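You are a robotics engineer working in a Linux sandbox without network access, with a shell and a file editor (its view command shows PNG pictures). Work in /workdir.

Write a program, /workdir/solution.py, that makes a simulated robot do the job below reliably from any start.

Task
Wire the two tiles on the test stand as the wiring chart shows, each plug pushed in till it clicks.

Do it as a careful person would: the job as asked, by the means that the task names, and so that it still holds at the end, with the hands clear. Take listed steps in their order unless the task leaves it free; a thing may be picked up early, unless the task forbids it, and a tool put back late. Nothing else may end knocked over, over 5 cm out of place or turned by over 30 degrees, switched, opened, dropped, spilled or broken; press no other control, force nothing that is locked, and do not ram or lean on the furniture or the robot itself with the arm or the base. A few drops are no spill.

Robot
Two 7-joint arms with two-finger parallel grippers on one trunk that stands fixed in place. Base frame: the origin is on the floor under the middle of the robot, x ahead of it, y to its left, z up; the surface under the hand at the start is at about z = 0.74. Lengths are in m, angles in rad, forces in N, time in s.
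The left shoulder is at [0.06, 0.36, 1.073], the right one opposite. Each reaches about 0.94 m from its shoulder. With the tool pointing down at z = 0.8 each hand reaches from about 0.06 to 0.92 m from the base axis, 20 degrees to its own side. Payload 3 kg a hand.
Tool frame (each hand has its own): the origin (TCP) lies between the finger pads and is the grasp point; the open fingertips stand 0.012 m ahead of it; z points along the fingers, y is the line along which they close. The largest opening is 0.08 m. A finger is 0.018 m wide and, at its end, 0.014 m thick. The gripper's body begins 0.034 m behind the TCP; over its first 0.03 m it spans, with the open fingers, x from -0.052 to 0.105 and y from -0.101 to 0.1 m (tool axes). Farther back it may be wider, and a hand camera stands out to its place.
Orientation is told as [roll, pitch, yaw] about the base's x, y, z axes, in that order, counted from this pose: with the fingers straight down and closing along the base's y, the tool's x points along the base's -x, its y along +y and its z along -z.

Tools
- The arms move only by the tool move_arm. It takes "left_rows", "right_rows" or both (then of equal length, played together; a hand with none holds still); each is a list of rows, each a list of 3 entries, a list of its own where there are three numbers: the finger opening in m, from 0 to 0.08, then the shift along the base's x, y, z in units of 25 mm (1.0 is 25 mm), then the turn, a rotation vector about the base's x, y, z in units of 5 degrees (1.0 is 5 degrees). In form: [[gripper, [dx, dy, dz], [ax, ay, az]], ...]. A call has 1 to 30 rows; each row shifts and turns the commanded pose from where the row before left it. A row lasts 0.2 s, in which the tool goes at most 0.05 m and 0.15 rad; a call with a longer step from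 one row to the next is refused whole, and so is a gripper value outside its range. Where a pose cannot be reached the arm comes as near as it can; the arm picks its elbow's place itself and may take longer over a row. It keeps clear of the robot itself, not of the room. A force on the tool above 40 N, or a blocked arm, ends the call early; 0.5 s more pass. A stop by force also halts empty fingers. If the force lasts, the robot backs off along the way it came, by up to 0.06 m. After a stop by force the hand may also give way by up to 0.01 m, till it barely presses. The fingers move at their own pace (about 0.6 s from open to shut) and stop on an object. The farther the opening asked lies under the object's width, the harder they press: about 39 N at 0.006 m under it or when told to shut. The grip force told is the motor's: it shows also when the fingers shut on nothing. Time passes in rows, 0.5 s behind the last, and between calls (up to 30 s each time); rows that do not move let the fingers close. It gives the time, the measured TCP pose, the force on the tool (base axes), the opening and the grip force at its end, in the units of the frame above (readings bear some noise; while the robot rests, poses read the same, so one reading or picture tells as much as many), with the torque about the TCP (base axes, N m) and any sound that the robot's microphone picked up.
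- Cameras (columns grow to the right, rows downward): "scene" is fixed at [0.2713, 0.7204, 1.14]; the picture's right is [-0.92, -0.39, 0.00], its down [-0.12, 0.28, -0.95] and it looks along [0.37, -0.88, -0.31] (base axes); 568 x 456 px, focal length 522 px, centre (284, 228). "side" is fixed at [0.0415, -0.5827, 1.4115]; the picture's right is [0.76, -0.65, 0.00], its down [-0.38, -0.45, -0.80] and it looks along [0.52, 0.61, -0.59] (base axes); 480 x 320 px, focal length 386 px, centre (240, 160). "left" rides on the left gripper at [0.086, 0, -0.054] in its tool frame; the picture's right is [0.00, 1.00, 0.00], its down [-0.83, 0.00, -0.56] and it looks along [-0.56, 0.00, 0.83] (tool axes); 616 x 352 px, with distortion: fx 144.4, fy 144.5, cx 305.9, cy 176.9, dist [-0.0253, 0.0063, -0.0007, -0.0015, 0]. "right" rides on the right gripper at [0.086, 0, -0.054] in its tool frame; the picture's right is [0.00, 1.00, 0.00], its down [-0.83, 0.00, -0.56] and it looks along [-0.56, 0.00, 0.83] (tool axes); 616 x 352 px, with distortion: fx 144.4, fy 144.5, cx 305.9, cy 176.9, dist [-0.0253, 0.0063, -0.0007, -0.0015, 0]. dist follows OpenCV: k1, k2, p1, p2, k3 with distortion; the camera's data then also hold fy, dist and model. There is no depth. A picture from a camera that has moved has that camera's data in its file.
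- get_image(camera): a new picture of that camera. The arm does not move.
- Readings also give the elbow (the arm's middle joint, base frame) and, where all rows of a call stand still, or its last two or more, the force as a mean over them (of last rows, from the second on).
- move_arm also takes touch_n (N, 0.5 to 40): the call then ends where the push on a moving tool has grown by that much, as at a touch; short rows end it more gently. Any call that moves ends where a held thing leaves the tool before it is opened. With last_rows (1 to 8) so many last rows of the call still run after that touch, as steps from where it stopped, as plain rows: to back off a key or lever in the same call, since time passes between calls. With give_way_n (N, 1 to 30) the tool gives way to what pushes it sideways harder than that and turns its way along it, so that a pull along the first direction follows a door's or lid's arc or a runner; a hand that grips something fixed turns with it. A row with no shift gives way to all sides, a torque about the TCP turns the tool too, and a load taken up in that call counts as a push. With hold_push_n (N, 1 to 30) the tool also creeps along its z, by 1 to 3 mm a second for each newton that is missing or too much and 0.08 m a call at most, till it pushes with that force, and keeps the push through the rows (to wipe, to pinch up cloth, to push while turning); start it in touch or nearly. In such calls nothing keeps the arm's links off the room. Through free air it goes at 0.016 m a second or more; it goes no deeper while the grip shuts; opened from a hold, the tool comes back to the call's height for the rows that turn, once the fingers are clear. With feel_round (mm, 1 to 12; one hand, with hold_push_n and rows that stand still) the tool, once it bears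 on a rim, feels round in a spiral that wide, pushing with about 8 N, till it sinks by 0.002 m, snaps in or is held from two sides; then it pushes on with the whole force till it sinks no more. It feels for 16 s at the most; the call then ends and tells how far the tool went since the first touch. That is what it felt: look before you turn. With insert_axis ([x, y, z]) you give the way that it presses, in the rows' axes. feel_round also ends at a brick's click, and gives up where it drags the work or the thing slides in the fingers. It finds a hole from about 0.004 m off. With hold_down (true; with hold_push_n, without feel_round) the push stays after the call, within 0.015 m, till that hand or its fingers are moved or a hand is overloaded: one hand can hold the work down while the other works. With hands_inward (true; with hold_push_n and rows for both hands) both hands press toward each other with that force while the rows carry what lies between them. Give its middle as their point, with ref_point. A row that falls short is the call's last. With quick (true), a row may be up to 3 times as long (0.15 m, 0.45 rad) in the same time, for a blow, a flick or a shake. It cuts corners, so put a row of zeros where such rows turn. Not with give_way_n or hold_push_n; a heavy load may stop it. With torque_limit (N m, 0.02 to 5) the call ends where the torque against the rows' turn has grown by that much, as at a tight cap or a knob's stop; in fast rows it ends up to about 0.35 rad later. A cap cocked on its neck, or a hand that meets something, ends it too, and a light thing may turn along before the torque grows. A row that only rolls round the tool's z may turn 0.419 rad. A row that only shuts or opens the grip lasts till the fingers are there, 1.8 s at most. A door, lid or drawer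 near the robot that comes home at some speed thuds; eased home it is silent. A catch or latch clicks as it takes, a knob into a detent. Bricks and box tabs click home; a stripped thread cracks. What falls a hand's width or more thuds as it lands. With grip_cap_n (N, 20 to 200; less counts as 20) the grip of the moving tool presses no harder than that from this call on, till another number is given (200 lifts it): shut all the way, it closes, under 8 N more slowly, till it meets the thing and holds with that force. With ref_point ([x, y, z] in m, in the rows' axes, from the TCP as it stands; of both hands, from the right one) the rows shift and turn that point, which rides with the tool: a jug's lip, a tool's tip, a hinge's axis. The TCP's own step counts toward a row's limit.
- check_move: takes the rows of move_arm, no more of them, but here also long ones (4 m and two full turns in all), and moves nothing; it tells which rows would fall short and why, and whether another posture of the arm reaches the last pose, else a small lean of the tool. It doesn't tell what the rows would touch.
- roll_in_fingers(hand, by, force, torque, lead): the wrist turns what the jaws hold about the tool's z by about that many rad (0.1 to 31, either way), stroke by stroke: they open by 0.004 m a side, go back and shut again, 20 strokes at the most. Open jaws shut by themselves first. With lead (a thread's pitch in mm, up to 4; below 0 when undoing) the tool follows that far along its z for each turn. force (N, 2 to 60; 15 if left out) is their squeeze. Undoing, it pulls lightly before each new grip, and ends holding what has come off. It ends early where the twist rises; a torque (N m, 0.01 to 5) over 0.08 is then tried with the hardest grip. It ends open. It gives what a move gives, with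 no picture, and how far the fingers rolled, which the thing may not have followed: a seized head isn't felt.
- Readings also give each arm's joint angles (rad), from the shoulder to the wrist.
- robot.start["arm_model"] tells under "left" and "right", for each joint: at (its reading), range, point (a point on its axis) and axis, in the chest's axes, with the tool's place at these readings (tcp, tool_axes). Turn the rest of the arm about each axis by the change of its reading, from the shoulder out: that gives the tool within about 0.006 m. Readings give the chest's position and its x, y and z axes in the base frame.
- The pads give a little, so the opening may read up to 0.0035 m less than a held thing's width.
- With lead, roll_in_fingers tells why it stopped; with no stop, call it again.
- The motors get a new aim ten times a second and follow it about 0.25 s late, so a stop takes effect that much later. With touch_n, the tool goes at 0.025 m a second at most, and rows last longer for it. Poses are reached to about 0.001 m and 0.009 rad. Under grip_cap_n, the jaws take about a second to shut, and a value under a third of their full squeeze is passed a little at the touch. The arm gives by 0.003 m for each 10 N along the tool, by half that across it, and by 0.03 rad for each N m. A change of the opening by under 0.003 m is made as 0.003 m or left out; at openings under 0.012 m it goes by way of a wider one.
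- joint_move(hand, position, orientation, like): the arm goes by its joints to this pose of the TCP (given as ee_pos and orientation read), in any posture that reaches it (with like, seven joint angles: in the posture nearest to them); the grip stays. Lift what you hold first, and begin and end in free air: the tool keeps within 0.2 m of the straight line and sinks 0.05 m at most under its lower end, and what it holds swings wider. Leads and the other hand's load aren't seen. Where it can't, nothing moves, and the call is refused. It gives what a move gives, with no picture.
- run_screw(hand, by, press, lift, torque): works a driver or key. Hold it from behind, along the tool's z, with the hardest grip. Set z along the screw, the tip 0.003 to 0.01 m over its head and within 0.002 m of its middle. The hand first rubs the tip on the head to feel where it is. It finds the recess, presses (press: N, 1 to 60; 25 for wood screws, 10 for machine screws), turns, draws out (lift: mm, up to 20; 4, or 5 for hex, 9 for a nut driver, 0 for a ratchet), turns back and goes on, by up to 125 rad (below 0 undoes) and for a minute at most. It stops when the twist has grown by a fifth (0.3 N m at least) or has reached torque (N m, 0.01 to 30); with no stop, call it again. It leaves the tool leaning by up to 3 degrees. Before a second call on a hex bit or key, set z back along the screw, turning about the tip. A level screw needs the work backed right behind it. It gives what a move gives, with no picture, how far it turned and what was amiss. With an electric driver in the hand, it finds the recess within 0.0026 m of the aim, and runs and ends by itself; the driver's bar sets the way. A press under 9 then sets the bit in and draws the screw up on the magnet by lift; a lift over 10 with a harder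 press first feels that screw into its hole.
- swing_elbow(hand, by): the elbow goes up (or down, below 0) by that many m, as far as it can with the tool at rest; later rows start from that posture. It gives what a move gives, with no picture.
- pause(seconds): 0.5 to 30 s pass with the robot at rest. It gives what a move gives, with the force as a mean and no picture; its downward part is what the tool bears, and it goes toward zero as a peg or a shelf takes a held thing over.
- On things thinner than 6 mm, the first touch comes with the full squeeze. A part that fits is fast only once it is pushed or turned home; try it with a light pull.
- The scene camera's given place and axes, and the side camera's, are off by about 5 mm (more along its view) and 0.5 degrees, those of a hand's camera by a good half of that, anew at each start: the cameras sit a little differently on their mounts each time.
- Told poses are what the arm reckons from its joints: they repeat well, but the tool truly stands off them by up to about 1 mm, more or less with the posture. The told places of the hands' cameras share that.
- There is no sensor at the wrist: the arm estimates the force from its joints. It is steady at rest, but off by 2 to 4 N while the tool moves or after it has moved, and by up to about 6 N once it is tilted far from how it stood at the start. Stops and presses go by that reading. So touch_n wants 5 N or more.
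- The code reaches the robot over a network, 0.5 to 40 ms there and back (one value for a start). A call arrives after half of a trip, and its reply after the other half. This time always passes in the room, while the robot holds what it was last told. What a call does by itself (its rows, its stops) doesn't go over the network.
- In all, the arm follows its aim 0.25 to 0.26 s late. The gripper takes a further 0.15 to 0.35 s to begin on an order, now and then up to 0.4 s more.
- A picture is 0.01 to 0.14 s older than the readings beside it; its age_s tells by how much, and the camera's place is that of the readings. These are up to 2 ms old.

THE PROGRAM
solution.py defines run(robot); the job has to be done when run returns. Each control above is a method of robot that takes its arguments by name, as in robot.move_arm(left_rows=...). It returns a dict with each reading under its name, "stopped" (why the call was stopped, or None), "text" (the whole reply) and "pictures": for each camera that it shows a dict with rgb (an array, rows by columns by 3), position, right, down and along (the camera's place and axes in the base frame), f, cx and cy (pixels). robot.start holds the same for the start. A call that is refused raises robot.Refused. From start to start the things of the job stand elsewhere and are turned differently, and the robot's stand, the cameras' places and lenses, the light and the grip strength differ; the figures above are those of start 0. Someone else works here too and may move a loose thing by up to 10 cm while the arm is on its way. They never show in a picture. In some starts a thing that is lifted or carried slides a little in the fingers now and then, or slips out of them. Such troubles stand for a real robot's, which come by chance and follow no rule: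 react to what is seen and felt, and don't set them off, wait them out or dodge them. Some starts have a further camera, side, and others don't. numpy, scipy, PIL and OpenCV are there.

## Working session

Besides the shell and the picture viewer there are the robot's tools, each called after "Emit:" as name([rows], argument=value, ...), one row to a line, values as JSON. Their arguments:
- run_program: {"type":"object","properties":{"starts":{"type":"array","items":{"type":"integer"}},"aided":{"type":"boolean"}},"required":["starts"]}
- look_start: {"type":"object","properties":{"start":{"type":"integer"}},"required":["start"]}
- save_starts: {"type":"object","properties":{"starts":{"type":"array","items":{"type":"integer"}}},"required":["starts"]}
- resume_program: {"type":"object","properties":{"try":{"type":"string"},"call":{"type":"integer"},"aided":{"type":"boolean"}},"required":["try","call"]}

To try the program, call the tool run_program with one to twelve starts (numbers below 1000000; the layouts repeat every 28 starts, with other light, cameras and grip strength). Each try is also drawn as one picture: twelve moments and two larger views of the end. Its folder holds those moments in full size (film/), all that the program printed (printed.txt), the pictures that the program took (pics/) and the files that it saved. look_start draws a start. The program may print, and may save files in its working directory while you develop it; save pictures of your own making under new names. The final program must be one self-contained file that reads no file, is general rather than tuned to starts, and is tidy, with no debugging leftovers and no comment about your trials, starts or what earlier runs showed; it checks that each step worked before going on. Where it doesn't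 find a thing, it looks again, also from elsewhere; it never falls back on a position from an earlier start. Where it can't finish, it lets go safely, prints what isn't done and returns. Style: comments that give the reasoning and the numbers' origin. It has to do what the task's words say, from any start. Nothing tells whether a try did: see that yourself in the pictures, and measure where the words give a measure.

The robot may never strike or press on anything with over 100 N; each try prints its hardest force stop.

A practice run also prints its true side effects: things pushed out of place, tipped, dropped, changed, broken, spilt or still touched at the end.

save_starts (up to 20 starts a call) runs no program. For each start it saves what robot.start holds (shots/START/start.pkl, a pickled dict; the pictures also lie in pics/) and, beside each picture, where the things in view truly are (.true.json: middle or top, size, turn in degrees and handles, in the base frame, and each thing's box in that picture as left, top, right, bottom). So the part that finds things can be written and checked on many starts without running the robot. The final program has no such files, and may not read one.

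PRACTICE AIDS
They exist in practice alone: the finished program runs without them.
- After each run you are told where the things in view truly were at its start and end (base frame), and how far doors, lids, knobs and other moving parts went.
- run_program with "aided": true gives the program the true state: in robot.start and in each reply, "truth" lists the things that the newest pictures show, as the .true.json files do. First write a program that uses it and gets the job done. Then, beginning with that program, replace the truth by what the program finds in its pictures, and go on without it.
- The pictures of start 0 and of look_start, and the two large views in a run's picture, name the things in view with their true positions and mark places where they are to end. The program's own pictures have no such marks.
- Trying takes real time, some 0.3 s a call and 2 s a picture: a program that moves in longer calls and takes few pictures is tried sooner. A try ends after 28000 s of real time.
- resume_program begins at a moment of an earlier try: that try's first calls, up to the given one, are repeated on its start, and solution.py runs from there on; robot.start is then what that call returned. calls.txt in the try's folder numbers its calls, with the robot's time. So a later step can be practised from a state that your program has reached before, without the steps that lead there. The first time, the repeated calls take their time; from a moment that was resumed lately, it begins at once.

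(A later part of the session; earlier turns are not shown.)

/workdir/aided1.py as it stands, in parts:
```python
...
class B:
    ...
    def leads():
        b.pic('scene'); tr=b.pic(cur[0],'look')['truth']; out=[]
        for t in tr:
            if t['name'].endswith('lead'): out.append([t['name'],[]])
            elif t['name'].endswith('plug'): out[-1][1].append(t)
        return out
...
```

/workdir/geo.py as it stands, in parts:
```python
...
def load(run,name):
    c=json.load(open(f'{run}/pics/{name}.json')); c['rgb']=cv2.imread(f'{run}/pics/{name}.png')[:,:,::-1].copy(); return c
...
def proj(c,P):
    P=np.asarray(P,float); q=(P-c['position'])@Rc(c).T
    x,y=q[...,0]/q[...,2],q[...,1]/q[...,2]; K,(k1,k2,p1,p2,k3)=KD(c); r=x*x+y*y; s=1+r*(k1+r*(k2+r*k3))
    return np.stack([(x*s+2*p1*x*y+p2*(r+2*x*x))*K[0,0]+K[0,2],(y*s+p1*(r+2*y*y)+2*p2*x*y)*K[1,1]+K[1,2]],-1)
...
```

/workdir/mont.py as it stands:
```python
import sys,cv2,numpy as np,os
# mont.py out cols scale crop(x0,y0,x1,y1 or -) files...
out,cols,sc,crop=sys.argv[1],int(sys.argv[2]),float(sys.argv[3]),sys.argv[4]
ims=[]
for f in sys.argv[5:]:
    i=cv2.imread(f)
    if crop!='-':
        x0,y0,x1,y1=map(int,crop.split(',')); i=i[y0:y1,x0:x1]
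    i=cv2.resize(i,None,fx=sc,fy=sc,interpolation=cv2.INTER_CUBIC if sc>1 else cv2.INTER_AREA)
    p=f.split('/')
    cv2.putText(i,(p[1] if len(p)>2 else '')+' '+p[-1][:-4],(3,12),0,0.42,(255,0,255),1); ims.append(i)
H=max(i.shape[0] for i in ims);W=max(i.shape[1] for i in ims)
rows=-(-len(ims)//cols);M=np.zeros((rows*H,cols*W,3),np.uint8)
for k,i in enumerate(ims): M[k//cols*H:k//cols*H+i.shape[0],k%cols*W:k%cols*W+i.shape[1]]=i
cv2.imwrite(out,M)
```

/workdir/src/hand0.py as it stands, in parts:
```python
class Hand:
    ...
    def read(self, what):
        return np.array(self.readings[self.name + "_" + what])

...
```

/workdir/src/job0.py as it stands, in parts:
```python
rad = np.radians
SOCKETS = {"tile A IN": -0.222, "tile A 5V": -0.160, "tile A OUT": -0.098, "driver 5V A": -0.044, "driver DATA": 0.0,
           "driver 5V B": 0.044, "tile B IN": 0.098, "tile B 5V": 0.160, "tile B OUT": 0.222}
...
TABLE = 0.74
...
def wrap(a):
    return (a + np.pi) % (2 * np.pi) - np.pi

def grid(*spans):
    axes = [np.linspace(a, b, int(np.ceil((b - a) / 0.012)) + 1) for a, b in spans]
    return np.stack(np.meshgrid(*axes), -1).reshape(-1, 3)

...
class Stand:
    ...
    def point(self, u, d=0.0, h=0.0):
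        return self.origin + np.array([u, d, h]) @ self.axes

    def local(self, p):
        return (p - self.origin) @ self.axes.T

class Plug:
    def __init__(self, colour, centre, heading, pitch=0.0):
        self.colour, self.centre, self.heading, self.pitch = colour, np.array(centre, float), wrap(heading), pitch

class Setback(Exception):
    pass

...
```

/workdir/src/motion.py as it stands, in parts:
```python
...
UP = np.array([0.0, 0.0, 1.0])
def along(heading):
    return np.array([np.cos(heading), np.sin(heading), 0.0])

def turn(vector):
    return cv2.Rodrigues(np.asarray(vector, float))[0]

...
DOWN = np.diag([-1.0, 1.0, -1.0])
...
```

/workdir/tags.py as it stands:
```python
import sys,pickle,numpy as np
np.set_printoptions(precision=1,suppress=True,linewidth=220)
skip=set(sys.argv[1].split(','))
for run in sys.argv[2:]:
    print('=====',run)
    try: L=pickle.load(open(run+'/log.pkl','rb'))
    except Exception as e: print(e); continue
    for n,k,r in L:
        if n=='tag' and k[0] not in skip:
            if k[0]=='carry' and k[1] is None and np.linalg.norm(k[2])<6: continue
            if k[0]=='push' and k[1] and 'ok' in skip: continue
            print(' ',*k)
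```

```bash
cd /workdir; python tags.py pic runs/013_start2 | head -20;  python tags.py pic,hold,ok runs/013_* | sed 's/ 0.747//g; s/ p0//g'
```

```text
===== runs/013_start2
  lead yellow (-0.117 0.057 0.747 h-6 p0) (-0.022 0.067 0.747 h-6 p0) 1 driver DATA 0.001
  pick driver DATA left (-0.022 0.067 0.747 h-6 p0) 0
  hold  0.3:1 -0.4:7 -0.4:17 -0.4:21 None
  push True snap None  20:22 16:17 [-3.6  1.1 20.3]
  pick tile A IN left (-0.115 0.056 0.747 h2 p0) 0
  hold  0.9:0 -0.2:8 -0.2:16 -0.2:20 -0.3:22 None
  push True snap None  21:19 17:15 [-4.7 -3.1 21.2]
  lead yellow (-0.099 0.083 0.749 h0 p-12) (0.051 0.144 0.747 h-25 p0) 0 tile A OUT 0.026
  pick tile A OUT left (-0.099 0.083 0.749 h0 p-12) 0
  slid lifted [-0.5 -0.5  0.6] -12.000000000000002 0.0152
  hold  0.4:-1 -0.1:8 -0.1:15 -0.1:21 None
  slid stage [-0.2 -0.4 -0. ] -12.000000000000002 0.0152
  slid front [-0.6 -0.9 -0.1] -12.000000000000002 0.0152
  push False None stopped in row 1 (left hand): the force on the tool passed its limit at 42 N (the readings are from after the stop); the commanded pose is now the measured one  29:-0 28:13 28:20 28:23 28:28 28:34 28:6 [-2.   0.2  1.3]
  GAVE UP tile A OUT ValueError('min() iterable argument is empty')
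  lead red (-0.294 0.123 0.747 h25 p0) (-0.207 0.082 0.747 h25 p0) 1 tile A 5V 0.044
  pick tile A 5V left (-0.207 0.082 0.747 h25 p0) 0
  down stopped in row 2 (left hand): the force on the tool changed by as much as was asked; the c [ 0.7 -0.2  3.2] [-0.4  2.4  1.9]
  carry None [-14.4  25.8  -6.1]
===== runs/013_start2
  lead yellow (-0.117 0.057 h-6) (-0.022 0.067 h-6) 1 driver DATA 0.001
  pick driver DATA left (-0.022 0.067 h-6) 0
  pick tile A IN left (-0.115 0.056 h2) 0
  lead yellow (-0.099 0.083 0.749 h0 p-12) (0.051 0.144 h-25) 0 tile A OUT 0.026
  pick tile A OUT left (-0.099 0.083 0.749 h0 p-12) 0
  slid lifted [-0.5 -0.5  0.6] -12.000000000000002 0.0152
  slid stage [-0.2 -0.4 -0. ] -12.000000000000002 0.0152
  slid front [-0.6 -0.9 -0.1] -12.000000000000002 0.0152
  push False None stopped in row 1 (left hand): the force on the tool passed its limit at 42 N (the readings are from after the stop); the commanded pose is now the measured one  29:-0 28:13 28:20 28:23 28:28 28:34 28:6 [-2.   0.2  1.3]
  GAVE UP tile A OUT ValueError('min() iterable argument is empty')
  lead red (-0.294 0.123 h25) (-0.207 0.082 h25) 1 tile A 5V 0.044
  pick tile A 5V left (-0.207 0.082 h25) 0
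  down stopped in row 2 (left hand): the force on the tool changed by as much as was asked; the c [ 0.7 -0.2  3.2] [-0.4  2.4  1.9]
  carry None [-14.4  25.8  -6.1]
  slid front [ 0.2 -0.1 -0.9] -4.0 0.0127
  push False None None  25:4 22:8 21:11 19:11 16:10 15:12 12:8 10:11 8:12 6:12 4:9 3:10 1:11 -2:11 -3:14 -6:9 [  6.4   3.9 -11.7]
  GAVE UP tile A 5V ValueError('min() iterable argument is empty')
  lead red (-0.355 0.038 h36) (-0.221 0.027 0.749 h16 p-10) 1 driver 5V B 0.27
  SETBACK no grasp
  pick tile B 5V right (-0.355 0.038 h36) 0
  refused it found no way there; nothing moved
  width 0.0
  slid lifted [  14.1 -143.6   90. ] -10.0 0.0
  GAVE UP driver 5V B Setback('lost at lift None')
===== runs/013_start3
  lead yellow (-0.201 0.073 h6) (-0.105 0.062 h6) 0 tile A IN 0.001
  pick tile A IN left (-0.201 0.073 h6) 0
  pick driver DATA right (-0.105 0.063 h8) 0
  lead yellow (-0.002 0.070 h-1) (0.094 0.067 h-1) 1 tile B IN 0.0
  pick tile B IN right (0.094 0.067 h-1) 0
  pick tile A OUT left (-0.003 0.070 h-2) 0
  width 0.0162
  slid lifted [-1.9 -0.4  0.9] -1.0 0.0162
  slid stage [-3.1  0.5 -1.7] -11.0 0.015
  slid front [-3.5 -0.3 -1.5] -12.000000000000002 0.015
  push False None stopped in row 1 (left hand): the force on the tool passed its limit at 40 N (the readings are from after the stop); the commanded pose is now the measured one  26:0 25:12 25:18 24:24 24:27 23:32 19:26 17:29 13:23 13:30 13:5 [-0.3 -0.3  1.9]
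  lead red (-0.209 0.145 h65) (-0.168 0.047 0.752 h65 p-22) 1 driver 5V A 0.027
  SETBACK no grasp
  pick tile A 5V left (-0.209 0.145 h65) 0
  SETBACK no grasp (-0.165 0.044 0.752 h43 p-27)
  lead red (0.048 0.045 h-21) (0.143 0.075 h-22) 0 driver 5V B 0.0
  SETBACK no grasp
  pick tile B 5V right (0.143 0.075 h-22) 0
  SETBACK no grasp (0.050 0.044 h-1)
===== runs/013_start4
  lead yellow (-0.120 0.086 h6) (-0.024 0.077 h6) 1 driver DATA 0.001
  pick driver DATA right (-0.024 0.077 h6) 0
  pick tile A IN left (-0.115 0.083 h26) 0
  lead yellow (-0.025 0.150 h-3) (0.071 0.155 h-3) 1 tile B IN 0.023
  pick tile B IN right (0.071 0.155 h-3) 0
  slid lifted [ 1.3  0.3 -9.3] 34.0 0.0147
  slid stage [ 1.3  0.1 -8.4] 34.0 0.0147
  slid front [ 0.9  0.3 -8.4] 34.0 0.0147
  push False None None  30:0 27:8 27:15 27:22 26:23 25:26 24:30 21:27 20:32 17:26 15:24 13:23 12:28 9:27 9:34 8:36 [-1.8  0.8 18.5]
  pick tile A OUT left (-0.031 0.146 h56) 0
  slid lifted [ 0.7  0.4 -0.5] 3.0000000000000004 0.015
  slid stage [ 0.7 -0.9 -0.8] 3.0000000000000004 0.015
  slid front [ 0.7 -0.2  0. ] 3.0000000000000004 0.015
  lead red (-0.377 -0.010 h-27) (-0.292 0.033 h-27) 1 tile A 5V 0.113
  pick tile A 5V left (-0.292 0.033 h-27) 0
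  pick driver 5V A left (-0.361 -0.007 h38) -24
  lead red (0.152 0.134 h-16) (0.244 0.160 h-16) 0 tile B 5V 0.043
  pick tile B 5V right (0.152 0.134 h-16) 0
  pick driver 5V B right (0.252 0.160 h-52) 0
===== runs/013_start5
  lead yellow (-0.131 0.117 h-6) (-0.036 0.128 h-6) 1 driver DATA 0.009
  pick driver DATA right (-0.036 0.128 h-6) 0
  pick tile A IN left (-0.129 0.111 h33) 0
  slid front [ 0.7 -0.2 -0.8] 3.0000000000000004 0.0152
  lead yellow (0.011 0.110 h19) (0.101 0.079 h19) 1 tile B IN 0.0
  pick tile B IN right (0.101 0.079 h19) 0
  slid lifted [  9.1   1.3 -84.1] 0.0 0.0
  SETBACK lost at lift stopped in row 5 (right hand): the held thing left the tool; the commanded pose is now the measured one
  lead yellow (0.011 0.110 h19) (0.097 0.071 h19) 1 tile B IN 0.0
  pick tile B IN right (0.097 0.071 h19) 0
  pick tile A OUT left (0.011 0.109 h22) 0
  lead red (-0.370 0.008 h-4) (-0.274 0.015 h-4) 1 tile A 5V 0.095
  SETBACK no grasp
  pick driver 5V A left (-0.370 0.008 h-4) 0
  SETBACK no grasp (-0.265 0.021 h-133)
  lead red (0.189 0.149 h-9) (0.285 0.164 h-9) 0 tile B 5V 0.071
  pick tile B 5V right (0.189 0.149 h-9) 0
  pick driver 5V B right (0.291 0.162 h-57) 0
===== runs/013_start6
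  lead yellow (0.038 0.060 h-2) (0.135 0.064 h-3) 0 driver DATA 0.042
  pick driver DATA left (0.038 0.060 h-2) 0
  pick tile A IN left (0.131 0.061 h-19) 0
  lead yellow (0.092 0.061 h7) (0.191 0.054 h5) 0 tile B IN 0.04
  pick tile B IN right (0.092 0.061 h7) 0
  pick tile A OUT left (0.190 0.053 h0) 0
  lead red (-0.263 0.151 h28) (-0.178 0.106 h28) 1 tile A 5V 0.041
  pick tile A 5V left (-0.178 0.106 h28) 0
  width 0.0132
  pick driver 5V A left (-0.266 0.151 h49) 0
  lead red (0.279 0.101 h14) (0.372 0.077 h14) 0 tile B 5V 0.109
  pick tile B 5V right (0.279 0.101 h14) 0
  pick driver 5V B right (0.363 0.072 h-48) 0
===== runs/013_start7
  lead yellow (-0.113 0.074 h1) (-0.018 0.074 h1) 1 driver DATA 0.001
  pick driver DATA right (-0.018 0.074 h1) 0
  pick tile A IN left (-0.112 0.072 h14) 0
  lead yellow (0.037 0.099 h-7) (0.131 0.110 h-7) 1 tile B IN 0.014
  pick tile B IN right (0.131 0.110 h-7) 0
  slid front [ 0.3  1.7 -0.2] 1.0 0.0152
  push False None None  30:-0 28:9 28:16 28:22 28:25 28:31 28:37 [-3.6 -0.2 18.9]
  GAVE UP tile A OUT ValueError('min() iterable argument is empty')
  lead red (-0.292 0.167 h13) (-0.199 0.145 h13) 1 tile A 5V 0.076
  pick tile A 5V left (-0.199 0.145 h13) 0
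  pick driver 5V A left (-0.293 0.163 h58) 0
  lead red (0.246 0.096 h-28) (0.330 0.141 h-28) 0 tile B 5V 0.082
  pick tile B 5V right (0.246 0.096 h-28) 0
  slid front [ 0.7  1.6 -0.2] 0.0 0.0127
  pick driver 5V B right (0.331 0.139 h-55) 0
===== runs/013_start8
  lead yellow (-0.186 0.054 h3) (-0.090 0.050 h3) 0 tile A IN 0.002
  pick tile A IN left (-0.186 0.054 h3) 0
  pick driver DATA right (-0.091 0.047 h-15) 0
  lead yellow (0.011 0.061 h-27) (0.097 0.103 h-26) 1 tile B IN 0.0
  pick tile B IN right (0.097 0.103 h-26) 0
  SETBACK no grasp (0.015 0.059 h-2)
  lead red (-0.314 0.188 h-6) (-0.219 0.197 h-5) 1 tile A 5V 0.112
  pick tile A 5V left (-0.219 0.197 h-5) 0
  pick driver 5V A left (-0.312 0.177 h68) 0
  slid lifted [-1.1  0.1 -0.7] 3.0000000000000004 0.0128
  slid stage [-0.3 -0.5 -0.9] 3.0000000000000004 0.0128
  slid front [-0.5  0.4 -0.5] 3.0000000000000004 0.0128
  lead red (0.149 0.132 h1) (0.245 0.131 h1) 0 tile B 5V 0.041
  pick tile B 5V right (0.149 0.132 h1) 0
  pick driver 5V B right (0.251 0.128 h-33) 0
===== runs/013_start9
  lead yellow (-0.161 0.077 h4) (-0.065 0.071 h4) 0 tile A IN 0.01
  pick tile A IN left (-0.161 0.077 h4) 0
  pick driver DATA left (-0.069 0.065 h-27) 0
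  lead yellow (0.028 0.136 h15) (0.120 0.111 h15) 1 tile B IN 0.001
  pick tile B IN right (0.120 0.111 h15) 0
  pick tile A OUT left (0.027 0.134 h29) 0
  slid lifted [ 43.9   4.2 -91. ] 0.0 0.0
  SETBACK lost at lift None (0.027 0.134 h29)
  pick tile A OUT left (0.002 0.098 h35) 0
  slid stage [-0.2  0.1 -0.5] 4.0 0.0152
  slid front [ 0.4 -0.3  0. ] 4.0 0.0152
  lead red (-0.298 0.099 h-33) (-0.218 0.150 h-32) 1 tile A 5V 0.053
  pick tile A 5V left (-0.218 0.150 h-32) 0
  pick driver 5V A left (-0.292 0.093 h26) 0
  lead red (0.185 0.148 h-17) (0.277 0.176 h-17) 0 tile B 5V 0.073
  pick tile B 5V right (0.185 0.148 h-17) 0
  pick driver 5V B right (0.283 0.175 h-62) 0
```

```bash
cd /workdir; cat > calls.py <<'EOF'
import sys,pickle,numpy as np
np.set_printoptions(precision=3,suppress=True,linewidth=220)
L=pickle.load(open(sys.argv[1]+'/log.pkl','rb')); a,b=int(sys.argv[2]),int(sys.argv[3]); i=0
for n,k,r in L[1:]:
    if n=='tag':
        if a<=i<=b and k[0]!='pic': print('   #',*[str(x)[:60] for x in k])
        continue
    i+=1
    if not a<=i<=b: continue
    if n=='get_image':
        st=[(t['centre'],t['yaw'],t['tilt']) for t in r.get('truth',[]) if 'stand' in t['name']]; print(i,'pic',k['camera'],st); continue
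    h=k.get('hand') or ('left' if 'left_rows' in k else 'right')
    if h+'_ee_pos' in r: print(i,n[:5],h[0],np.array(r[h+'_ee_pos']),np.array(r[h+'_force']).round(0),r[h+'_width'],r.get('heard',''),(r['stopped'] or '')[:80])
EOF
python calls.py runs/013_start2 152 205; python mont.py v/m.png 3 0.75 - $(ls runs/013_start2/pics/*.png | sed -n '30,41p')
```

```text
152 move_ r [ 0.662 -0.082  0.883] [ 0. -0.  0.] 0.0  
153 move_ r [ 0.662 -0.082  0.883] [ 0. -0.  1.] 0.0  
154 move_ r [ 0.662 -0.082  0.878] [-0. -0. -0.] 0.0  
155 move_ r [ 0.662 -0.082  0.878] [-3. -1.  8.] 0.0  
156 move_ r [ 0.662 -0.082  0.878] [-5. -2. 16.] 0.0  
157 move_ r [ 0.662 -0.082  0.878] [-7. -2. 22.] 0.0  
   # hold  0.4:-1 -0.1:8 -0.1:15 -0.1:21 None
158 move_ l [0.579 0.132 0.843] [-0. -0.  2.] 0.0152  
159 pic left [([0.68, 0.042, 0.801], -85.0, 0)]
   # slid stage [-0.222 -0.368 -0.   ] -12.000000000000002 0.0152
160 move_ l [0.595 0.133 0.81 ] [-1.  2.  2.] 0.0152  
161 move_ l [0.596 0.133 0.811] [-1.  0.  2.] 0.0152  
162 move_ l [0.596 0.133 0.811] [-0.  0.  2.] 0.0152  
163 pic left [([0.68, 0.042, 0.801], -85.0, 0)]
   # slid front [-0.568 -0.91  -0.1  ] -12.000000000000002 0.0152
164 move_ l [0.601 0.133 0.811] [-0. -0.  1.] 0.0152  
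165 move_ l [0.601 0.133 0.811] [-14.   1.   4.] 0.0152  
166 move_ l [0.601 0.133 0.811] [-20.   2.   6.] 0.0152  
167 move_ l [0.602 0.133 0.811] [-24.   3.   6.] 0.0152  
168 move_ l [0.602 0.133 0.811] [-29.   2.   7.] 0.0152  
169 move_ l [0.602 0.133 0.811] [-35.   3.   8.] 0.0152  
170 move_ l [0.602 0.132 0.81 ] [-6.  1.  2.] 0.0152  stopped in row 1 (left hand): the force on the tool passed its limit at 42 N (th
   # push False None stopped in row 1 (left hand): the force on the tool passed i  29:-0 28:13 28:20 28:23 28:28 28:34 28:6 [-2.   0.2  1.3]
171 move_ l [0.602 0.132 0.81 ] [-2.  1.  2.] 0.0264  
172 move_ l [0.587 0.131 0.871] [2. 0. 1.] 0.0264  
173 move_ r [ 0.663 -0.083  0.966] [ 1.  0. -0.] 0.0  
174 joint r [ 0.47 -0.33  1.08] [ 0. -1. -1.] 0.0  
175 move_ l [0.587 0.132 0.93 ] [-1.  2.  1.] 0.0264  
176 joint l [0.511 0.051 0.932] [0. 2. 2.] 0.0264  
177 move_ l [0.511 0.051 0.931] [0. 2. 2.] 0.0264  
178 pic left [([0.68, 0.042, 0.801], -85.0, 0)]
   # GAVE UP tile A OUT ValueError('min() iterable argument is empty')
179 joint l [0.498 0.209 0.932] [-1.  2.  2.] 0.0264  
180 move_ l [0.498 0.211 0.932] [-0.  1.  2.] 0.0264  
181 pic left [([0.68, 0.042, 0.801], -85.0, 0)]
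   # lead red (-0.294 0.123 0.747 h25 p0) (-0.207 0.082 0.747 h25 p0) 1 tile A 5V 0.044
   # pick tile A 5V left (-0.207 0.082 0.747 h25 p0) 0
182 joint l [0.536 0.236 0.936] [-1.  1.  2.] 0.0264  
183 move_ l [0.534 0.235 0.88 ] [0. 1. 2.] 0.0264  
184 move_ l [0.535 0.235 0.88 ] [-0.  1.  2.] 0.0264  
185 pic left [([0.68, 0.042, 0.801], -85.0, 0)]
186 move_ l [0.535 0.235 0.806] [-0. -0.  2.] 0.0264  
187 move_ l [0.535 0.235 0.806] [ 1. -0.  2.] 0.0264  
188 pic left [([0.68, 0.042, 0.801], -85.0, 0)]
189 move_ l [0.536 0.235 0.759] [-0.  2.  2.] 0.0291  stopped in row 2 (left hand): the force on the tool changed by as much as was as
   # down stopped in row 2 (left hand): the force on the tool changed  [ 0.698 -0.2    3.2  ] [-0.4  2.4  1.9]
190 move_ l [0.536 0.235 0.759] [-1.  3.  2.] 0.0127  
191 move_ l [0.535 0.237 0.842] [  3.  -0. -14.] 0.0127  
192 move_ l [0.535 0.236 0.842] [  2.   0. -14.] 0.0127  
193 pic left [([0.669, 0.04, 0.801], -82.0, 0)]
194 move_ l [0.571 0.205 0.843] [-14.  26.  -6.] 0.0127  
   # carry None [-14.4  25.8  -6.1]
195 joint r [ 0.634 -0.06   0.978] [-0. -1.  0.] 0.0  
196 move_ r [ 0.65  -0.026  0.889] [-7. -5. 12.] 0.0  
197 move_ r [ 0.65  -0.026  0.889] [-6. -5. 12.] 0.0  
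198 move_ r [ 0.649 -0.026  0.889] [-10.  -5.  21.] 0.0  
199 move_ r [ 0.649 -0.026  0.888] [-12.  -6.  28.] 0.0  
200 move_ r [ 0.649 -0.026  0.888] [-14.  -6.  32.] 0.0  
201 move_ r [ 0.649 -0.026  0.888] [-15.  -6.  33.] 0.0  
   # hold  10.7:9 10.5:16 10.3:20 10.2:21 None
202 move_ l [0.571 0.205 0.843] [-12.  24.  -4.] 0.0127  
203 pic left [([0.681, 0.042, 0.806], -82.0, 11)]
204 move_ l [0.568 0.207 0.827] [-15.  20.  -6.] 0.0127  stopped in row 3 (left hand): the force on the tool passed its limit at 44 N (th
205 move_ l [0.576 0.191 0.817] [-11.  23.   3.] 0.013  
```

View /workdir/v/m.png

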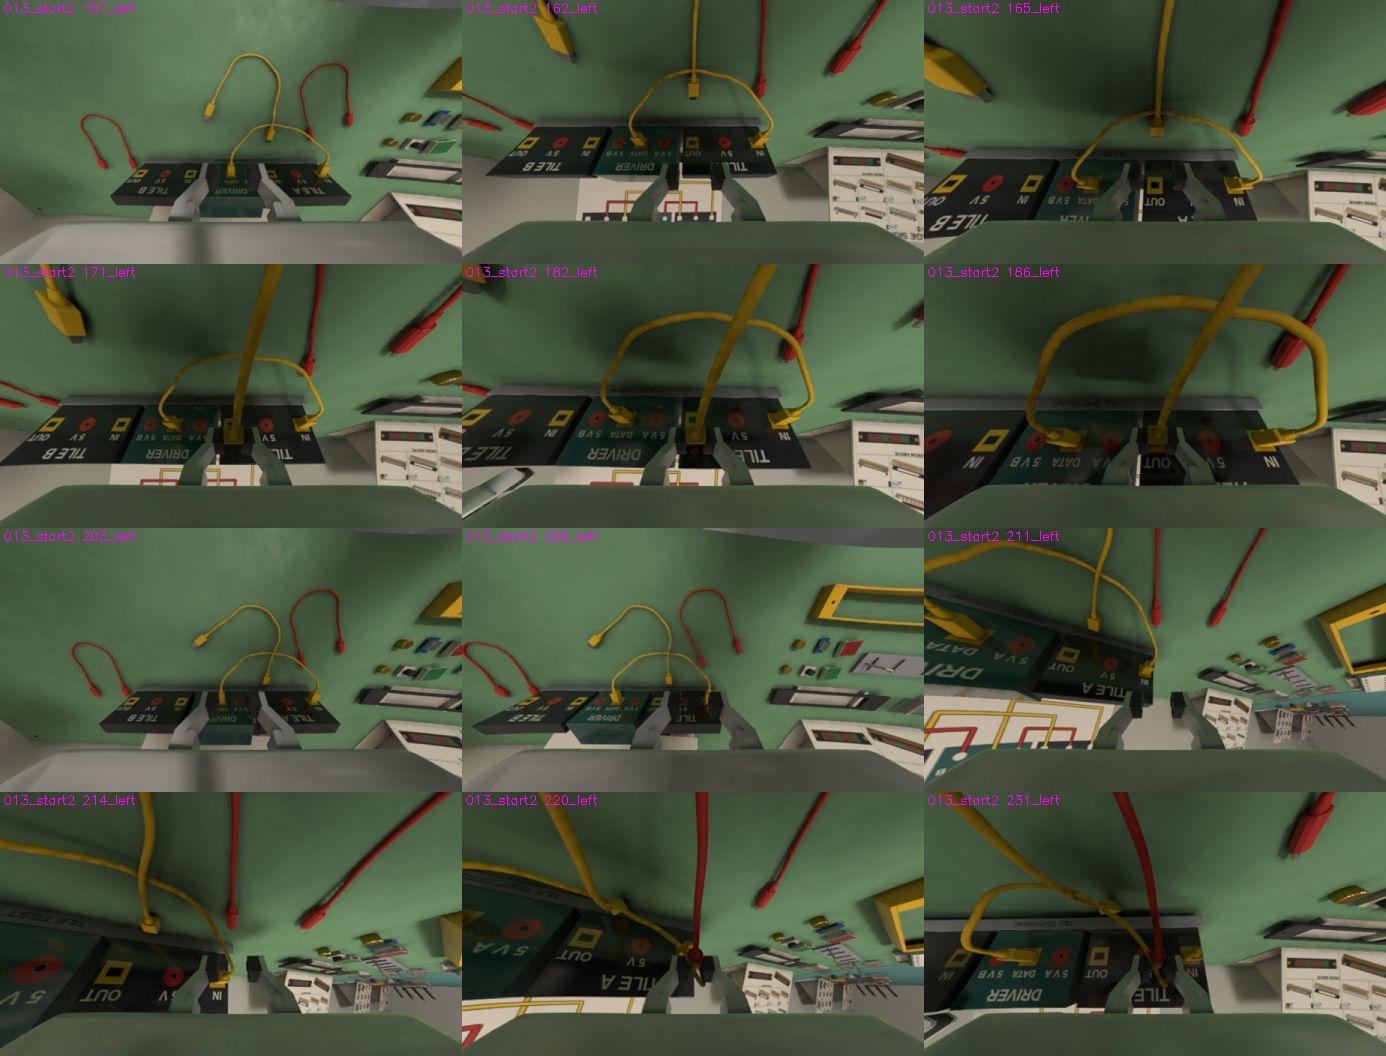

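```bash
cd /workdir; cat > t_col.py <<'EOF'
from geo import *
import glob
np.set_printoptions(precision=2,suppress=True,linewidth=200)
rows=[]
for s in range(28):
    for h in('left','right'):
        c=load(f'shots/{s}',f'000_{h}'); T=json.load(open(f'shots/{s}/pics/000_{h}.true.json'))['things']
        f=c['rgb'].astype(float)+4; out={}
        for t in T:
            if t['name'].endswith('plug'):
                for k,P in((t['name'][0],np.array(t['centre'])),('t',np.array(t['centre'])+[0,0.035,-0.007])):
                    uv=proj(c,P)
                    if 5<uv[0]<610 and 5<uv[1]<200:
                        x,y=uv.round().astype(int); w=f[y-3:y+4,x-3:x+4].reshape(-1,3)
                        if k=='t': v=np.median(w,0)
                        else: sc=np.log(w[:,0]/w[:,2]); v=w[np.argsort(sc)[-6:]].mean(0)
                        out.setdefault(k,[]).append(v)
        r=[]
        for k in 'dpt':
            v=np.median(out[k],0) if k in out else np.ones(3)*np.nan
            r+=[v.mean(),np.log(v[0]/v[1]),np.log(v[1]/v[2])]
        rows.append(r)
rows=np.array(rows)
print('yellow: mean, R/G, G/B | red | table'); 
for q in(0,5,50,95,100): print(q,np.nanpercentile(rows,q,0))
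EOF
python t_col.py
```

```text
yellow: mean, R/G, G/B | red | table
0 [44.5   0.11  1.08 45.72  0.82  0.11 78.17 -0.35  0.22]
5 [52.94  0.14  1.12 52.4   0.88  0.13 81.12 -0.32  0.24]
50 [108.12   0.2    1.34  71.69   1.     0.21 102.33  -0.26   0.3 ]
95 [146.63   0.25   2.33  92.37   1.13   0.3  126.54  -0.21   0.36]
100 [162.81   0.26   2.61  93.5    1.22   0.33 135.33  -0.19   0.42]
```

```bash
cd /workdir; cat > src/vision.py <<'EOF'

from scipy.ndimage import map_coordinates
from scipy.optimize import least_squares

COLOURS = ("yellow", "red")
SOCKET_COLOUR = {name: "red" if "5V" in name else "yellow" for name in SOCKETS}
SOCKET_HEIGHT = 0.062


class Lens:
    def __init__(self, picture, tool):
        axes = Rotation.from_matrix([picture["right"], picture["down"], picture["along"]]).as_matrix()
        self.place, self.axes = (np.array(picture["position"]) - tool[0]) @ tool[1], axes @ tool[1]
        self.error = np.zeros(6)
        self.focal = np.array([picture["f"], picture.get("fy", picture["f"])])
        self.middle = np.array([picture["cx"], picture["cy"]])
        self.dist = np.array(picture.get("dist", np.zeros(5)), float)


class View:
    def __init__(self, rgb, lens, tool):
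        self.lens, self.tool = lens, tool
        r, g, b = np.log(rgb.astype(np.float32) + 4).transpose(2, 0, 1)
        self.maps = {"red": np.clip((r - g - 0.25) / 0.45, 0, 1),
                     "yellow": np.clip((np.minimum(r, g) - b - 0.3) / 0.45, 0, 1) * np.clip((0.65 - r + g) / 0.2, 0, 1)}

    def camera(self):
        (p, R), lens = self.tool, self.lens
        return p + R @ (lens.place + lens.error[:3]), turn(lens.error[3:]) @ lens.axes @ R.T

    def project(self, points):
        place, axes = self.camera()
        seen = (points - place) @ axes.T
        flat = seen[..., :2] / np.maximum(seen[..., 2:], 1e-4)
        x, y = np.moveaxis(np.clip(flat, -3, 3), -1, 0)
        k1, k2, p1, p2, k3 = self.lens.dist
        r = x * x + y * y
        scale = 1 + r * (k1 + r * (k2 + r * k3))
        bent = np.stack([x * scale + 2 * p1 * x * y + p2 * (r + 2 * x * x), y * scale + p1 * (r + 2 * y * y) + 2 * p2 * x * y], -1)
        return np.where(np.abs(flat) < 3, bent * self.lens.focal + self.lens.middle, -99)

    def rays(self, pixels):
        flat = cv2.undistortPoints(((pixels - self.lens.middle) / self.lens.focal)[:, None], np.eye(3), self.lens.dist)[:, 0]
        rays = np.c_[flat, np.ones(len(flat))] @ self.camera()[1]
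        return rays / np.linalg.norm(rays, axis=1)[:, None]

    def sample(self, colour, points):
        return map_coordinates(self.maps[colour], np.moveaxis(self.project(points), -1, 0)[::-1], order=1)

    def shows(self, points, border=8):
        pixels = self.project(points)
        return ((pixels > border) & (pixels < np.array(self.maps["red"].shape[::-1]) - border)).all(-1)


def lattice(origin, a, b, span_a, span_b, step):
    A, B = np.meshgrid(np.arange(*span_a, step), np.arange(*span_b, step))
    return origin + A[..., None] * a + B[..., None] * b


def search_stand(view):
    step = 0.002
    points = lattice(UP * (TABLE + SOCKET_HEIGHT), along(0), along(np.pi / 2), (0.35, 1.1), (-0.65, 0.65), step)
    spots = {}
    for colour in COLOURS:
        image = view.sample(colour, points)
        spots[colour] = np.minimum(cv2.GaussianBlur(image, (0, 0), 0.006 / step) - cv2.GaussianBlur(image, (0, 0), 0.03 / step), 0.4) / 0.4
    best = (0, None)
    for heading in rad(np.arange(-30, 31)):
        right = along(heading - np.pi / 2)
        score = sum(np.roll(spots[SOCKET_COLOUR[name]], -np.round(u * right[1::-1] / step).astype(int), (0, 1)) for name, u in SOCKETS.items())
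        if score.max() > best[0]:
            best = (score.max(), Stand(points.reshape(-1, 3)[score.argmax()], heading))
    return best


def socket_pattern(colour):
    x, y = np.abs(np.meshgrid(*[(np.arange(64) - 31.5) * 0.5] * 2))
    if colour == "red":
        shape = (np.hypot(x, y) < 12) & (np.hypot(x, y) > 3)
    else:
        shape = (np.maximum(x, y) < 12) & ((x > 6.5) | (y > 4.5))
    return cv2.GaussianBlur(shape.astype(np.float32), (0, 0), 1.5)


def sight_sockets(view, stand, names):
    sightings, step, slack = [], 0.0005, 28
    for name in names:
        middle, colour = stand.point(SOCKETS[name]), SOCKET_COLOUR[name]
        if not view.shows(middle, 15):
            continue
        span = (-(31.5 + slack) * step, (32 + slack) * step)
        match = cv2.matchTemplate(view.sample(colour, lattice(middle, stand.right, UP, span, span, step)), socket_pattern(colour), cv2.TM_CCOEFF_NORMED)
        y, x = np.unravel_index(match.argmax(), match.shape)
        if match[y, x] > 0.85 and 0 < x < 2 * slack and 0 < y < 2 * slack:
            fine = [0.5 * (a - c) / (a - 2 * b + c - 1e-9) for a, b, c in (match[y, x - 1:x + 2], match[y - 1:y + 2, x])]
            sightings.append((view, name, view.project(middle + step * ((x + fine[0] - slack) * stand.right + (y + fine[1] - slack) * UP))))
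    return sightings


def fit_stand(stand, sightings, doubt, lens=None):
    by_view = {}
    for view, name, pixel in sightings:
        by_view.setdefault(view, []).append([SOCKETS[name], *pixel])

    def moved(x):
        return Stand(stand.origin + x[:3], stand.heading + x[3])

    def misses(x):
        if lens:
            lens.error = x[4:]
        guess = moved(x)
        return np.vstack([view.project(guess.origin + np.array(rows)[:, :1] * guess.right) - np.array(rows)[:, 1:] for view, rows in by_view.items()])

    spread = np.r_[doubt, doubt, min(doubt, 0.003), doubt * 4, [0.003] * 3 + [0.006] * 3 if lens else []]
    x = least_squares(lambda x: np.r_[misses(x).ravel() / 0.4, x / spread], np.zeros(len(spread)), x_scale=spread, loss="soft_l1").x
    return moved(x), np.median(np.linalg.norm(misses(x), axis=1))


def prism(length, width, height=None):
    if height:
        return np.diag([length, width, height]) / 2
    side = width * np.tan(np.pi / 8) / 2
    return np.array([[length / 2, 0, 0]] + [[0, side * np.cos(a), side * np.sin(a)] for a in np.arange(4) * np.pi / 4])


SOLIDS = {"yellow": [(0, prism(0.028, 0.016, 0.014)), (-0.019, prism(0.010, 0.008)), (-0.029, prism(0.010, 0.004))],
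          "red": [(0, prism(0.028, 0.0135)), (-0.019, prism(0.010, 0.008)), (-0.029, prism(0.010, 0.004))]}
TIP = {"yellow": 0.026, "red": 0.024}


def miss_distance(rays, offset, edges):
    triple = np.abs(rays @ np.cross(edges[:, None], np.vstack([offset, edges])).reshape(-1, 3).T).reshape(len(rays), len(edges), -1)
    sine = np.sqrt(np.maximum((edges ** 2).sum(1) - (rays @ edges.T) ** 2, 1e-12))
    return ((2 * triple[..., 0] - triple.sum(-1)) / sine).max(1)


def fit_plug(plug, views, spread, soft=(2.0, 0.6)):
    """spread: along, across, up, heading, pitch"""
    windows = []
    for view in views:
        if not view.shows(plug.centre):
            continue
        corners = view.project(plug.centre + grid((-0.04, 0.028), (-0.018, 0.018), (-0.014, 0.014)) @ plug.axes.T)
        mask = np.zeros(view.maps["red"].shape, np.uint8)
        cv2.fillConvexPoly(mask, cv2.convexHull(corners.round().astype(np.int32)), 1)
        rows, columns = np.nonzero(mask)
        place, axes = view.camera()
        rays = view.rays(np.c_[columns, rows].astype(float))
        offset = plug.centre - place
        pixel = (offset @ axes[2]) / view.lens.focal[0]
        windows.append((place, rays, pixel, view.maps[plug.colour][rows, columns]))
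    if not windows:
        return plug, 0.0, np.inf
    level = turn(UP * plug.heading)

    def moved(x):
        return Plug(plug.colour, plug.centre + level @ x[:3], plug.heading + x[3], plug.pitch + x[4])

    def depth(x, solids):
        guess = moved(x)
        axes = guess.axes
        return np.concatenate([np.min([miss_distance(rays, guess.centre + axes[:, 0] * at - place, edges @ axes.T) for at, edges in solids], 0) / pixel
                               for place, rays, pixel, _ in windows])

    seen, x, spread = np.concatenate([w[3] for w in windows]), np.zeros(5), np.array(spread)
    for width in soft:
        def misses(x):
            return np.r_[0.5 - 0.5 * np.tanh(depth(x, SOLIDS[plug.colour]) / (width * 1.4)) - seen, 0.5 * x / spread]
        fit = least_squares(misses, x, x_scale=[0.001, 0.001, 0.001, 0.05, 0.05], loss="soft_l1", f_scale=0.4, ftol=2e-3, max_nfev=15)
        x = fit.x
    body = depth(x, SOLIDS[plug.colour][:1])
    return moved(x), seen[body < -0.5].mean() if (body < -0.5).any() else 0.0, fit.cost


def spot_plugs(view, stand, colour):
    step = 0.002
    points = lattice(stand.point(0, 0, 0.007 - SOCKET_HEIGHT), stand.right, -stand.inward, (-0.56, 0.56), (-0.1, 0.4), step)
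    u, d, _ = np.moveaxis(stand.local(points), -1, 0)
    place = stand.local(view.camera()[0])
    crossing = u + (place[0] - u) * np.clip(d / (d - place[1]), 0, 1)
    hidden = (d < 0.002) & (np.minimum(np.abs(u), np.abs(crossing)) < 0.25)
    image = view.sample(colour, points) * ~hidden
    offsets = lattice(np.zeros(3), stand.right, -stand.inward, (-0.036, 0.037), (-0.036, 0.037), step)
    headings, scores = rad(np.arange(0, 360, 15)), []
    for heading in headings:
        a, b = offsets @ along(heading), np.abs(offsets @ along(heading + np.pi / 2))
        zones = [(1.0, (np.abs(a) < 0.012) & (b < 0.0055)), (-0.5, (np.abs(a) < 0.012) & (b > 0.012) & (b < 0.018)),
                 (-0.3, (a > 0.02) & (a < 0.028) & (b < 0.005)), (0.3, (a < -0.017) & (a > -0.034) & (b < 0.003))]
        scores.append(cv2.filter2D(image, -1, sum(weight * zone / zone.sum() for weight, zone in zones)))
    best, plugs = np.max(scores, 0), []
    while best.max() > 0.6 and len(plugs) < 10:
        row, column = np.unravel_index(best.argmax(), best.shape)
        plugs.append((Plug(colour, points[row, column], headings[np.argmax([s[row, column] for s in scores])]), best.max()))
        a = (points - points[row, column]) @ along(plugs[-1][0].heading)
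        b = (points - points[row, column]) @ along(plugs[-1][0].heading + np.pi / 2)
        best[(np.abs(a) < 0.026) & (np.abs(b) < 0.012)] = 0
    return plugs
EOF
python - <<'EOF'
s=open('/workdir/src/job0.py').read()
a=s.index('class Setback'); 
head=s[:a].replace("""self.colour, self.centre, self.heading, self.pitch = colour, np.array(centre, float), wrap(heading), pitch
""","""self.colour, self.centre, self.heading, self.pitch = colour, np.array(centre, float), wrap(heading), pitch
        self.axes = turn(UP * heading) @ turn([0, -pitch, 0])
""")
open('/workdir/src/things.py','w').write(head)
EOF
cat > ev.py <<'EOF'
import time,glob,sys
for f in('motion','things','vision'): exec(open(f'/workdir/src/{f}.py').read())
np.set_printoptions(precision=1,suppress=True,linewidth=200)
def pose(r,h): return np.array(r[h+'_ee_pos']),Rotation.from_euler('xyz',r[h+'_orientation']).as_matrix()@DOWN
def views(run):
    L=pickle.load(open(run+'/log.pkl','rb')); st=L[0][2]; last=st; out=[]; tag=None; pick=None
    lens={h:Lens(st['pictures'][h],pose(st,h)) for h in('left','right')}
    for n,k,r in L[1:]:
        if n=='tag':
            if k[0]=='pic': tag=k[1]
            if k[0]=='pick': pick=k
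        elif n=='get_image':
            h=k['camera']; v=View(r['pictures'][h]['rgb'],lens[h],pose(last,h)); v.tag,v.hand,v.rgb,v.pick,v.i=tag,h,r['pictures'][h]['rgb'],pick,len(out); v.leads=[]; v.stand=None
            for t in r.get('truth',[]):
                if 'stand' in t['name']: sy=rad(t['yaw']+90); v.stand=Stand(np.array(t['centre'])-along(sy)*0.042+[0,0,0.001],sy); v.tipped=t['tilt']
                if t['name'].endswith('lead'): v.leads.append([])
                elif t['name'].endswith('plug') and v.leads:
                    y='data' in t['name']; p=Plug('yellow' if y else 'red',t['centre'],rad(t['yaw']+90),rad(t['tilt']-90)); p.centre=p.centre-p.axes[:,0]*0.001*y; v.leads[-1].append(p)
            v.plugs=sum(v.leads,[]); out.append(v)
        elif 'left_ee_pos' in r: last=r
    return out,lens
def calibrated(run,verbose=False):
    V,lens=views(run); sc,st=search_stand(V[0]); T=V[0].stand; res={}
    if verbose: print(run,'search',round(sc,1),(st.origin-T.origin)*1e3,np.degrees(st.heading-T.heading).round(1))
    for h in('left','right'):
        C=[v for v in V if v.tag=='cal' and v.hand==h]
        for it in range(2):
            S=sum([sight_sockets(v,st,SOCKETS) for v in C],[]); st,e=fit_stand(st,S,0.02,lens[h])
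        res[h]=st
        if verbose: print('   ',h,len(S),round(e,2),T.local(st.origin)*1e3,np.degrees(st.heading-T.heading).round(2),lens[h].error*1e3)
    return V,res
def err(p,t):
    e=(p.centre-t.centre)@turn(UP*t.heading)*1e3
    return np.r_[e,np.degrees(wrap(p.heading-t.heading)),np.degrees(p.pitch-t.pitch)]
RUNS=sorted(glob.glob('/workdir/runs/01[23]_*'))
if __name__=='__main__':
    for r in RUNS: t=time.time(); calibrated(r,True)
    print(time.time()-t)
EOF
python ev.py
```

```text
/workdir/runs/012_start0 search 9.0 [-1.3  2.9  0. ] -5.0
    left 26 0.26 [-0.5  0.7 -0.3] -0.41 [-1.5  0.7  2.1  7.2 -0.8  2.2]
    right 28 0.18 [ 0.2  1.1 -0.2] -0.41 [ 2.6  0.1 -1.2  3.4  1.9 -1.4]
/workdir/runs/012_start1 search 9.0 [-4.3  5.1  0. ] -4.0
    left 25 0.18 [-0.4  1.1 -1.5] -0.4 [-4.6 -2.2  2.5  3.6  1.1 -3.1]
    right 24 0.2 [0.3 0.3 0.5] -0.61 [-1.8  0.5  3.4  1.3 -0.5  1.6]
/workdir/runs/013_start2 search 9.0 [-2.2  9.7  0. ] -4.0
    left 24 0.23 [-1.6  0.4  1. ] 0.18 [-2.  -1.4 -0.6  4.   2.5  3.7]
    right 26 0.28 [0.2 0.6 0.3] 0.16 [-0.1 -1.8  4.7  0.5  4.8  0.4]
/workdir/runs/013_start3 search 9.0 [1.  2.3 0. ] -6.0
    left 24 0.23 [-0.3  0.7  0.7] -0.17 [-3.2  1.4  2.   4.6  0.6  3.6]
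    right 24 0.23 [-0.2  1.6  0.2] -0.32 [ 1.9  0.2 -0.  -5.   1.9  4.9]
/workdir/runs/013_start4 search 9.0 [3.  3.7 0. ] -6.0
    left 25 0.16 [-0.3  0.4 -0.6] -0.04 [-2.1  1.   2.1  1.2  2.5  3.4]
    right 25 0.21 [ 0.3  1.2 -0.3] 0.01 [ 4.4  0.  -0.9 -0.  -0.3 -3.8]
/workdir/runs/013_start5 search 9.0 [ 6.  -2.7  0. ] -3.0
    left 22 0.22 [-1.7  0.7 -0.6] -0.14 [ 1.9  2.2 -2.5 -4.3  3.2  1.3]
    right 25 0.14 [0.  1.  0.4] -0.25 [ 1.2  1.   0.3  3.4  0.3 -0.5]
/workdir/runs/013_start6 search 9.0 [-5.2 -0.7  0. ] -4.0
    left 22 0.17 [-0.5  1.  -0.6] 0.39 [-2.5  0.8  4.1  4.3  1.1 -3.6]
    right 26 0.21 [1.  0.9 0.5] 0.38 [-0.2  1.8  1.9  0.8  2.2 -0.6]
/workdir/runs/013_start7 search 9.0 [1.  1.7 0. ] -3.0
    left 25 0.28 [-0.2  0.8  1.6] 0.38 [-1.1  1.6 -2.1 -1.5  0.9  0.6]
    right 28 0.19 [ 2.4  1.  -1.6] 0.19 [ 3.4 -2.6 -0.1  4.  -7.7  2.6]
/workdir/runs/013_start8 search 9.0 [10.  -1.7  0. ] -5.0
    left 23 0.23 [-0.2  1.2  0.7] -0.47 [ 2.7 -0.3  2.2 -1.4  1.9  2. ]
    right 26 0.19 [0.2 0.1 1.1] -0.54 [-4.8 -1.3  0.5 -0.6 -3.2  2.4]
/workdir/runs/013_start9 search 9.0 [-4.2  4.7  0. ] -6.0
    left 23 0.23 [-1.  -0.  -1.3] -0.4 [-3.5  2.3  4.   7.9  2.2  0.6]
    right 24 0.18 [-0.9  0.8  0.2] -0.39 [ 0.9 -0.8 -1.2  2.1 -1.9 -2.8]
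0.9307453632354736
```

```bash
cd /workdir; sed -i 's|spots\[colour\] = np.minimum(\(.*\), 0.4) / 0.4|spots[colour] = np.tanh(2.5 * (\1))|' src/vision.py; cat > ev2.py <<'EOF'
exec(open('/workdir/ev.py').read().split("if __name__")[0])
E=[];miss=[];fp=[];sc=[]
for r in RUNS:
    V,S=calibrated(r); st=S['left']; s0=search_stand(V[0]); print(round(s0[0],1),np.degrees(s0[1].heading-st.heading).round(1),end='; ')
    for v in V:
        if v.tag!='over' or v.tipped: continue
        t0=time.time()
        for c in COLOURS:
            found=[]
            for p,s in spot_plugs(v,st,c):
                f=fit_plug(p,[v],(0.01,0.01,0.0005,0.5,0.03)); found.append((f[0],s,f[1],f[2]))
            T=[t for t in v.plugs if t.colour==c and t.centre[2]<0.795]
            used=set()
            for t in T:
                d=[np.linalg.norm((f[0].centre-t.centre)[:2]) for f in found]; l=st.local(t.centre); rel=v.camera()[0]-t.centre
                if d and min(d)<0.015:
                    k=int(np.argmin(d)); used.add(k); e=err(found[k][0],t); E.append(np.r_[e,found[k][1:3],abs(rel[1]),t.centre[2]])
                    if abs(e[3])>12 or np.abs(e[:2]).max()>5: print('\nBAD',r[-10:],v.i,c,l*1e3,e,np.round(found[k][1:],2),round(rel[1],2),end='')
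                else: miss.append((r[-10:],v.i,c,l*1e3,round(rel[1],2)))
            for k,f in enumerate(found):
                if k not in used: fp.append((r[-10:],v.i,c,st.local(f[0].centre)*1e3,f[0].centre[1],np.round(f[1:3],2)))
print(); print('time',time.time()-t0)
E=np.array(E); np.set_printoptions(precision=2)
for q in(1,10,50,90,99): print(q,np.percentile(E[E[:,7]<0.3],q,0))
print(len(E),'miss',len(miss)); 
for m in miss:
    if abs(m[-1])<0.4: print(*m)
print('fp',len(fp))
for f in fp:
    if f[4]<0.36: print(*f)
EOF
python ev2.py 2>&1 | cut -c1-200 | head -90
```

```text
8.6 0.4; 
BAD 012_start0 13 red [324.7  26.  -54.7] [-1.8 -2.3 -0.4 35.8 18.4] [0.8 1.  9. ] 0.42
BAD 012_start0 19 red [324.7  26.  -54.7] [-2.5 -1.4 -0.4 33.2 15.3] [ 0.9  1.  14.3] 0.5
BAD 012_start0 37 red [241.1  73.2 -54.7] [-1.8 -2.5 -0.5 29.3 15.8] [0.8 1.  9.9] 0.44
BAD 012_start0 37 red [324.7  26.  -54.7] [-1.9 -3.8 -0.4 34.2 15. ] [ 0.9  1.  14.6] 0.53
BAD 012_start0 43 red [241.1  73.2 -54.7] [-1.9 -2.3 -0.5 28.3 14.5] [ 0.8  1.  10.3] 0.46
BAD 012_start0 43 red [324.7  26.  -54.7] [  -2.1   -3.2   -0.5 -169.    -2.4] [ 0.9  0.9 34.9] 0.558.6 0.4; 
BAD 012_start1 25 red [-222.2   86.3  -53.5] [-5.3  2.4 -1.8  4.1 -1. ] [ 1.   0.8 13.8] -0.24
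BAD 012_start1 37 red [310.3 182.  -53.5] [ 1.9  7.2 -1.5  3.   0. ] [ 1.  0. inf] 0.498.5 -0.2; 
BAD 013_start2 13 red [294.5 -15.8 -56. ] [ -1.8   0.4   0.9 178.1   0.5] [ 0.9  0.9 18.8] 0.35
BAD 013_start2 31 yellow [-117.2   29.1  -53.8] [ -1.6   2.3  -1.1 180.   11.4] [ 1.1  1.  24.8] -0.11
BAD 013_start2 32 yellow [-117.2   29.1  -53.8] [  -1.     0.8   -1.1 -168.3   10.2] [ 1.1  1.  20.2] 0.058.6 0.2; 
BAD 013_start3 37 red [-168.1   46.8  -50.7] [ -0.7  -2.9  -4.5 -15.   21.8] [1.2 0.9 6. ] 0.02
BAD 013_start3 37 red [143.5  73.5 -55.7] [  2.   -1.1   0.6 -18.8 -20. ] [ 0.8  0.6 22.7] 0.33
BAD 013_start3 43 red [-164.1   43.7  -50.7] [  -1.1   -2.9   -4.3 -178.1   27.7] [ 0.6  0.9 20.8] 0.0
BAD 013_start3 44 yellow [-57.2  26.5 -54.7] [  -1.9    0.1   -0.2 -178.1    2.7] [ 1.2  1.  28.9] -0.24
BAD 013_start3 50 red [-164.1   43.7  -50.7] [   3.     3.4   -4.3 -177.7   53.7] [ 0.7  0.9 19.8] -0.27
BAD 013_start3 51 yellow [-57.2  26.5 -55.7] [ -4.4  -1.4   0.8 171.6   4.2] [ 1.1  1.  33.6] 0.05
BAD 013_start3 51 red [-164.1   43.7  -50.7] [  1.6  -1.9  -4.3 175.4  27.7] [ 0.7  0.8 22.9] -0.06
BAD 013_start3 52 red [-164.1   43.7  -50.7] [ -1.5   4.5  -4.5 -17.1  24.7] [ 1.1  0.7 15.8] -0.268.4 -1.0; 
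BAD 013_start4 13 yellow [-24.9 150.2 -54.4] [  -3.7    1.1   -0.6 -162.8    1. ] [ 1.1  0.9 42. ] 0.05
BAD 013_start4 31 red [-376.3   -7.7  -54.4] [ -1.1  -0.7  -0.8  46.7 -21.7] [0.7 0.9 8.5] -0.42Traceback (most recent call last):
  File "/workdir/ev2.py", line 6, in <module>
    if v.tag!='over' or v.tipped: continue
                        ^^^^^^^^
AttributeError: 'View' object has no attribute 'tipped'
```

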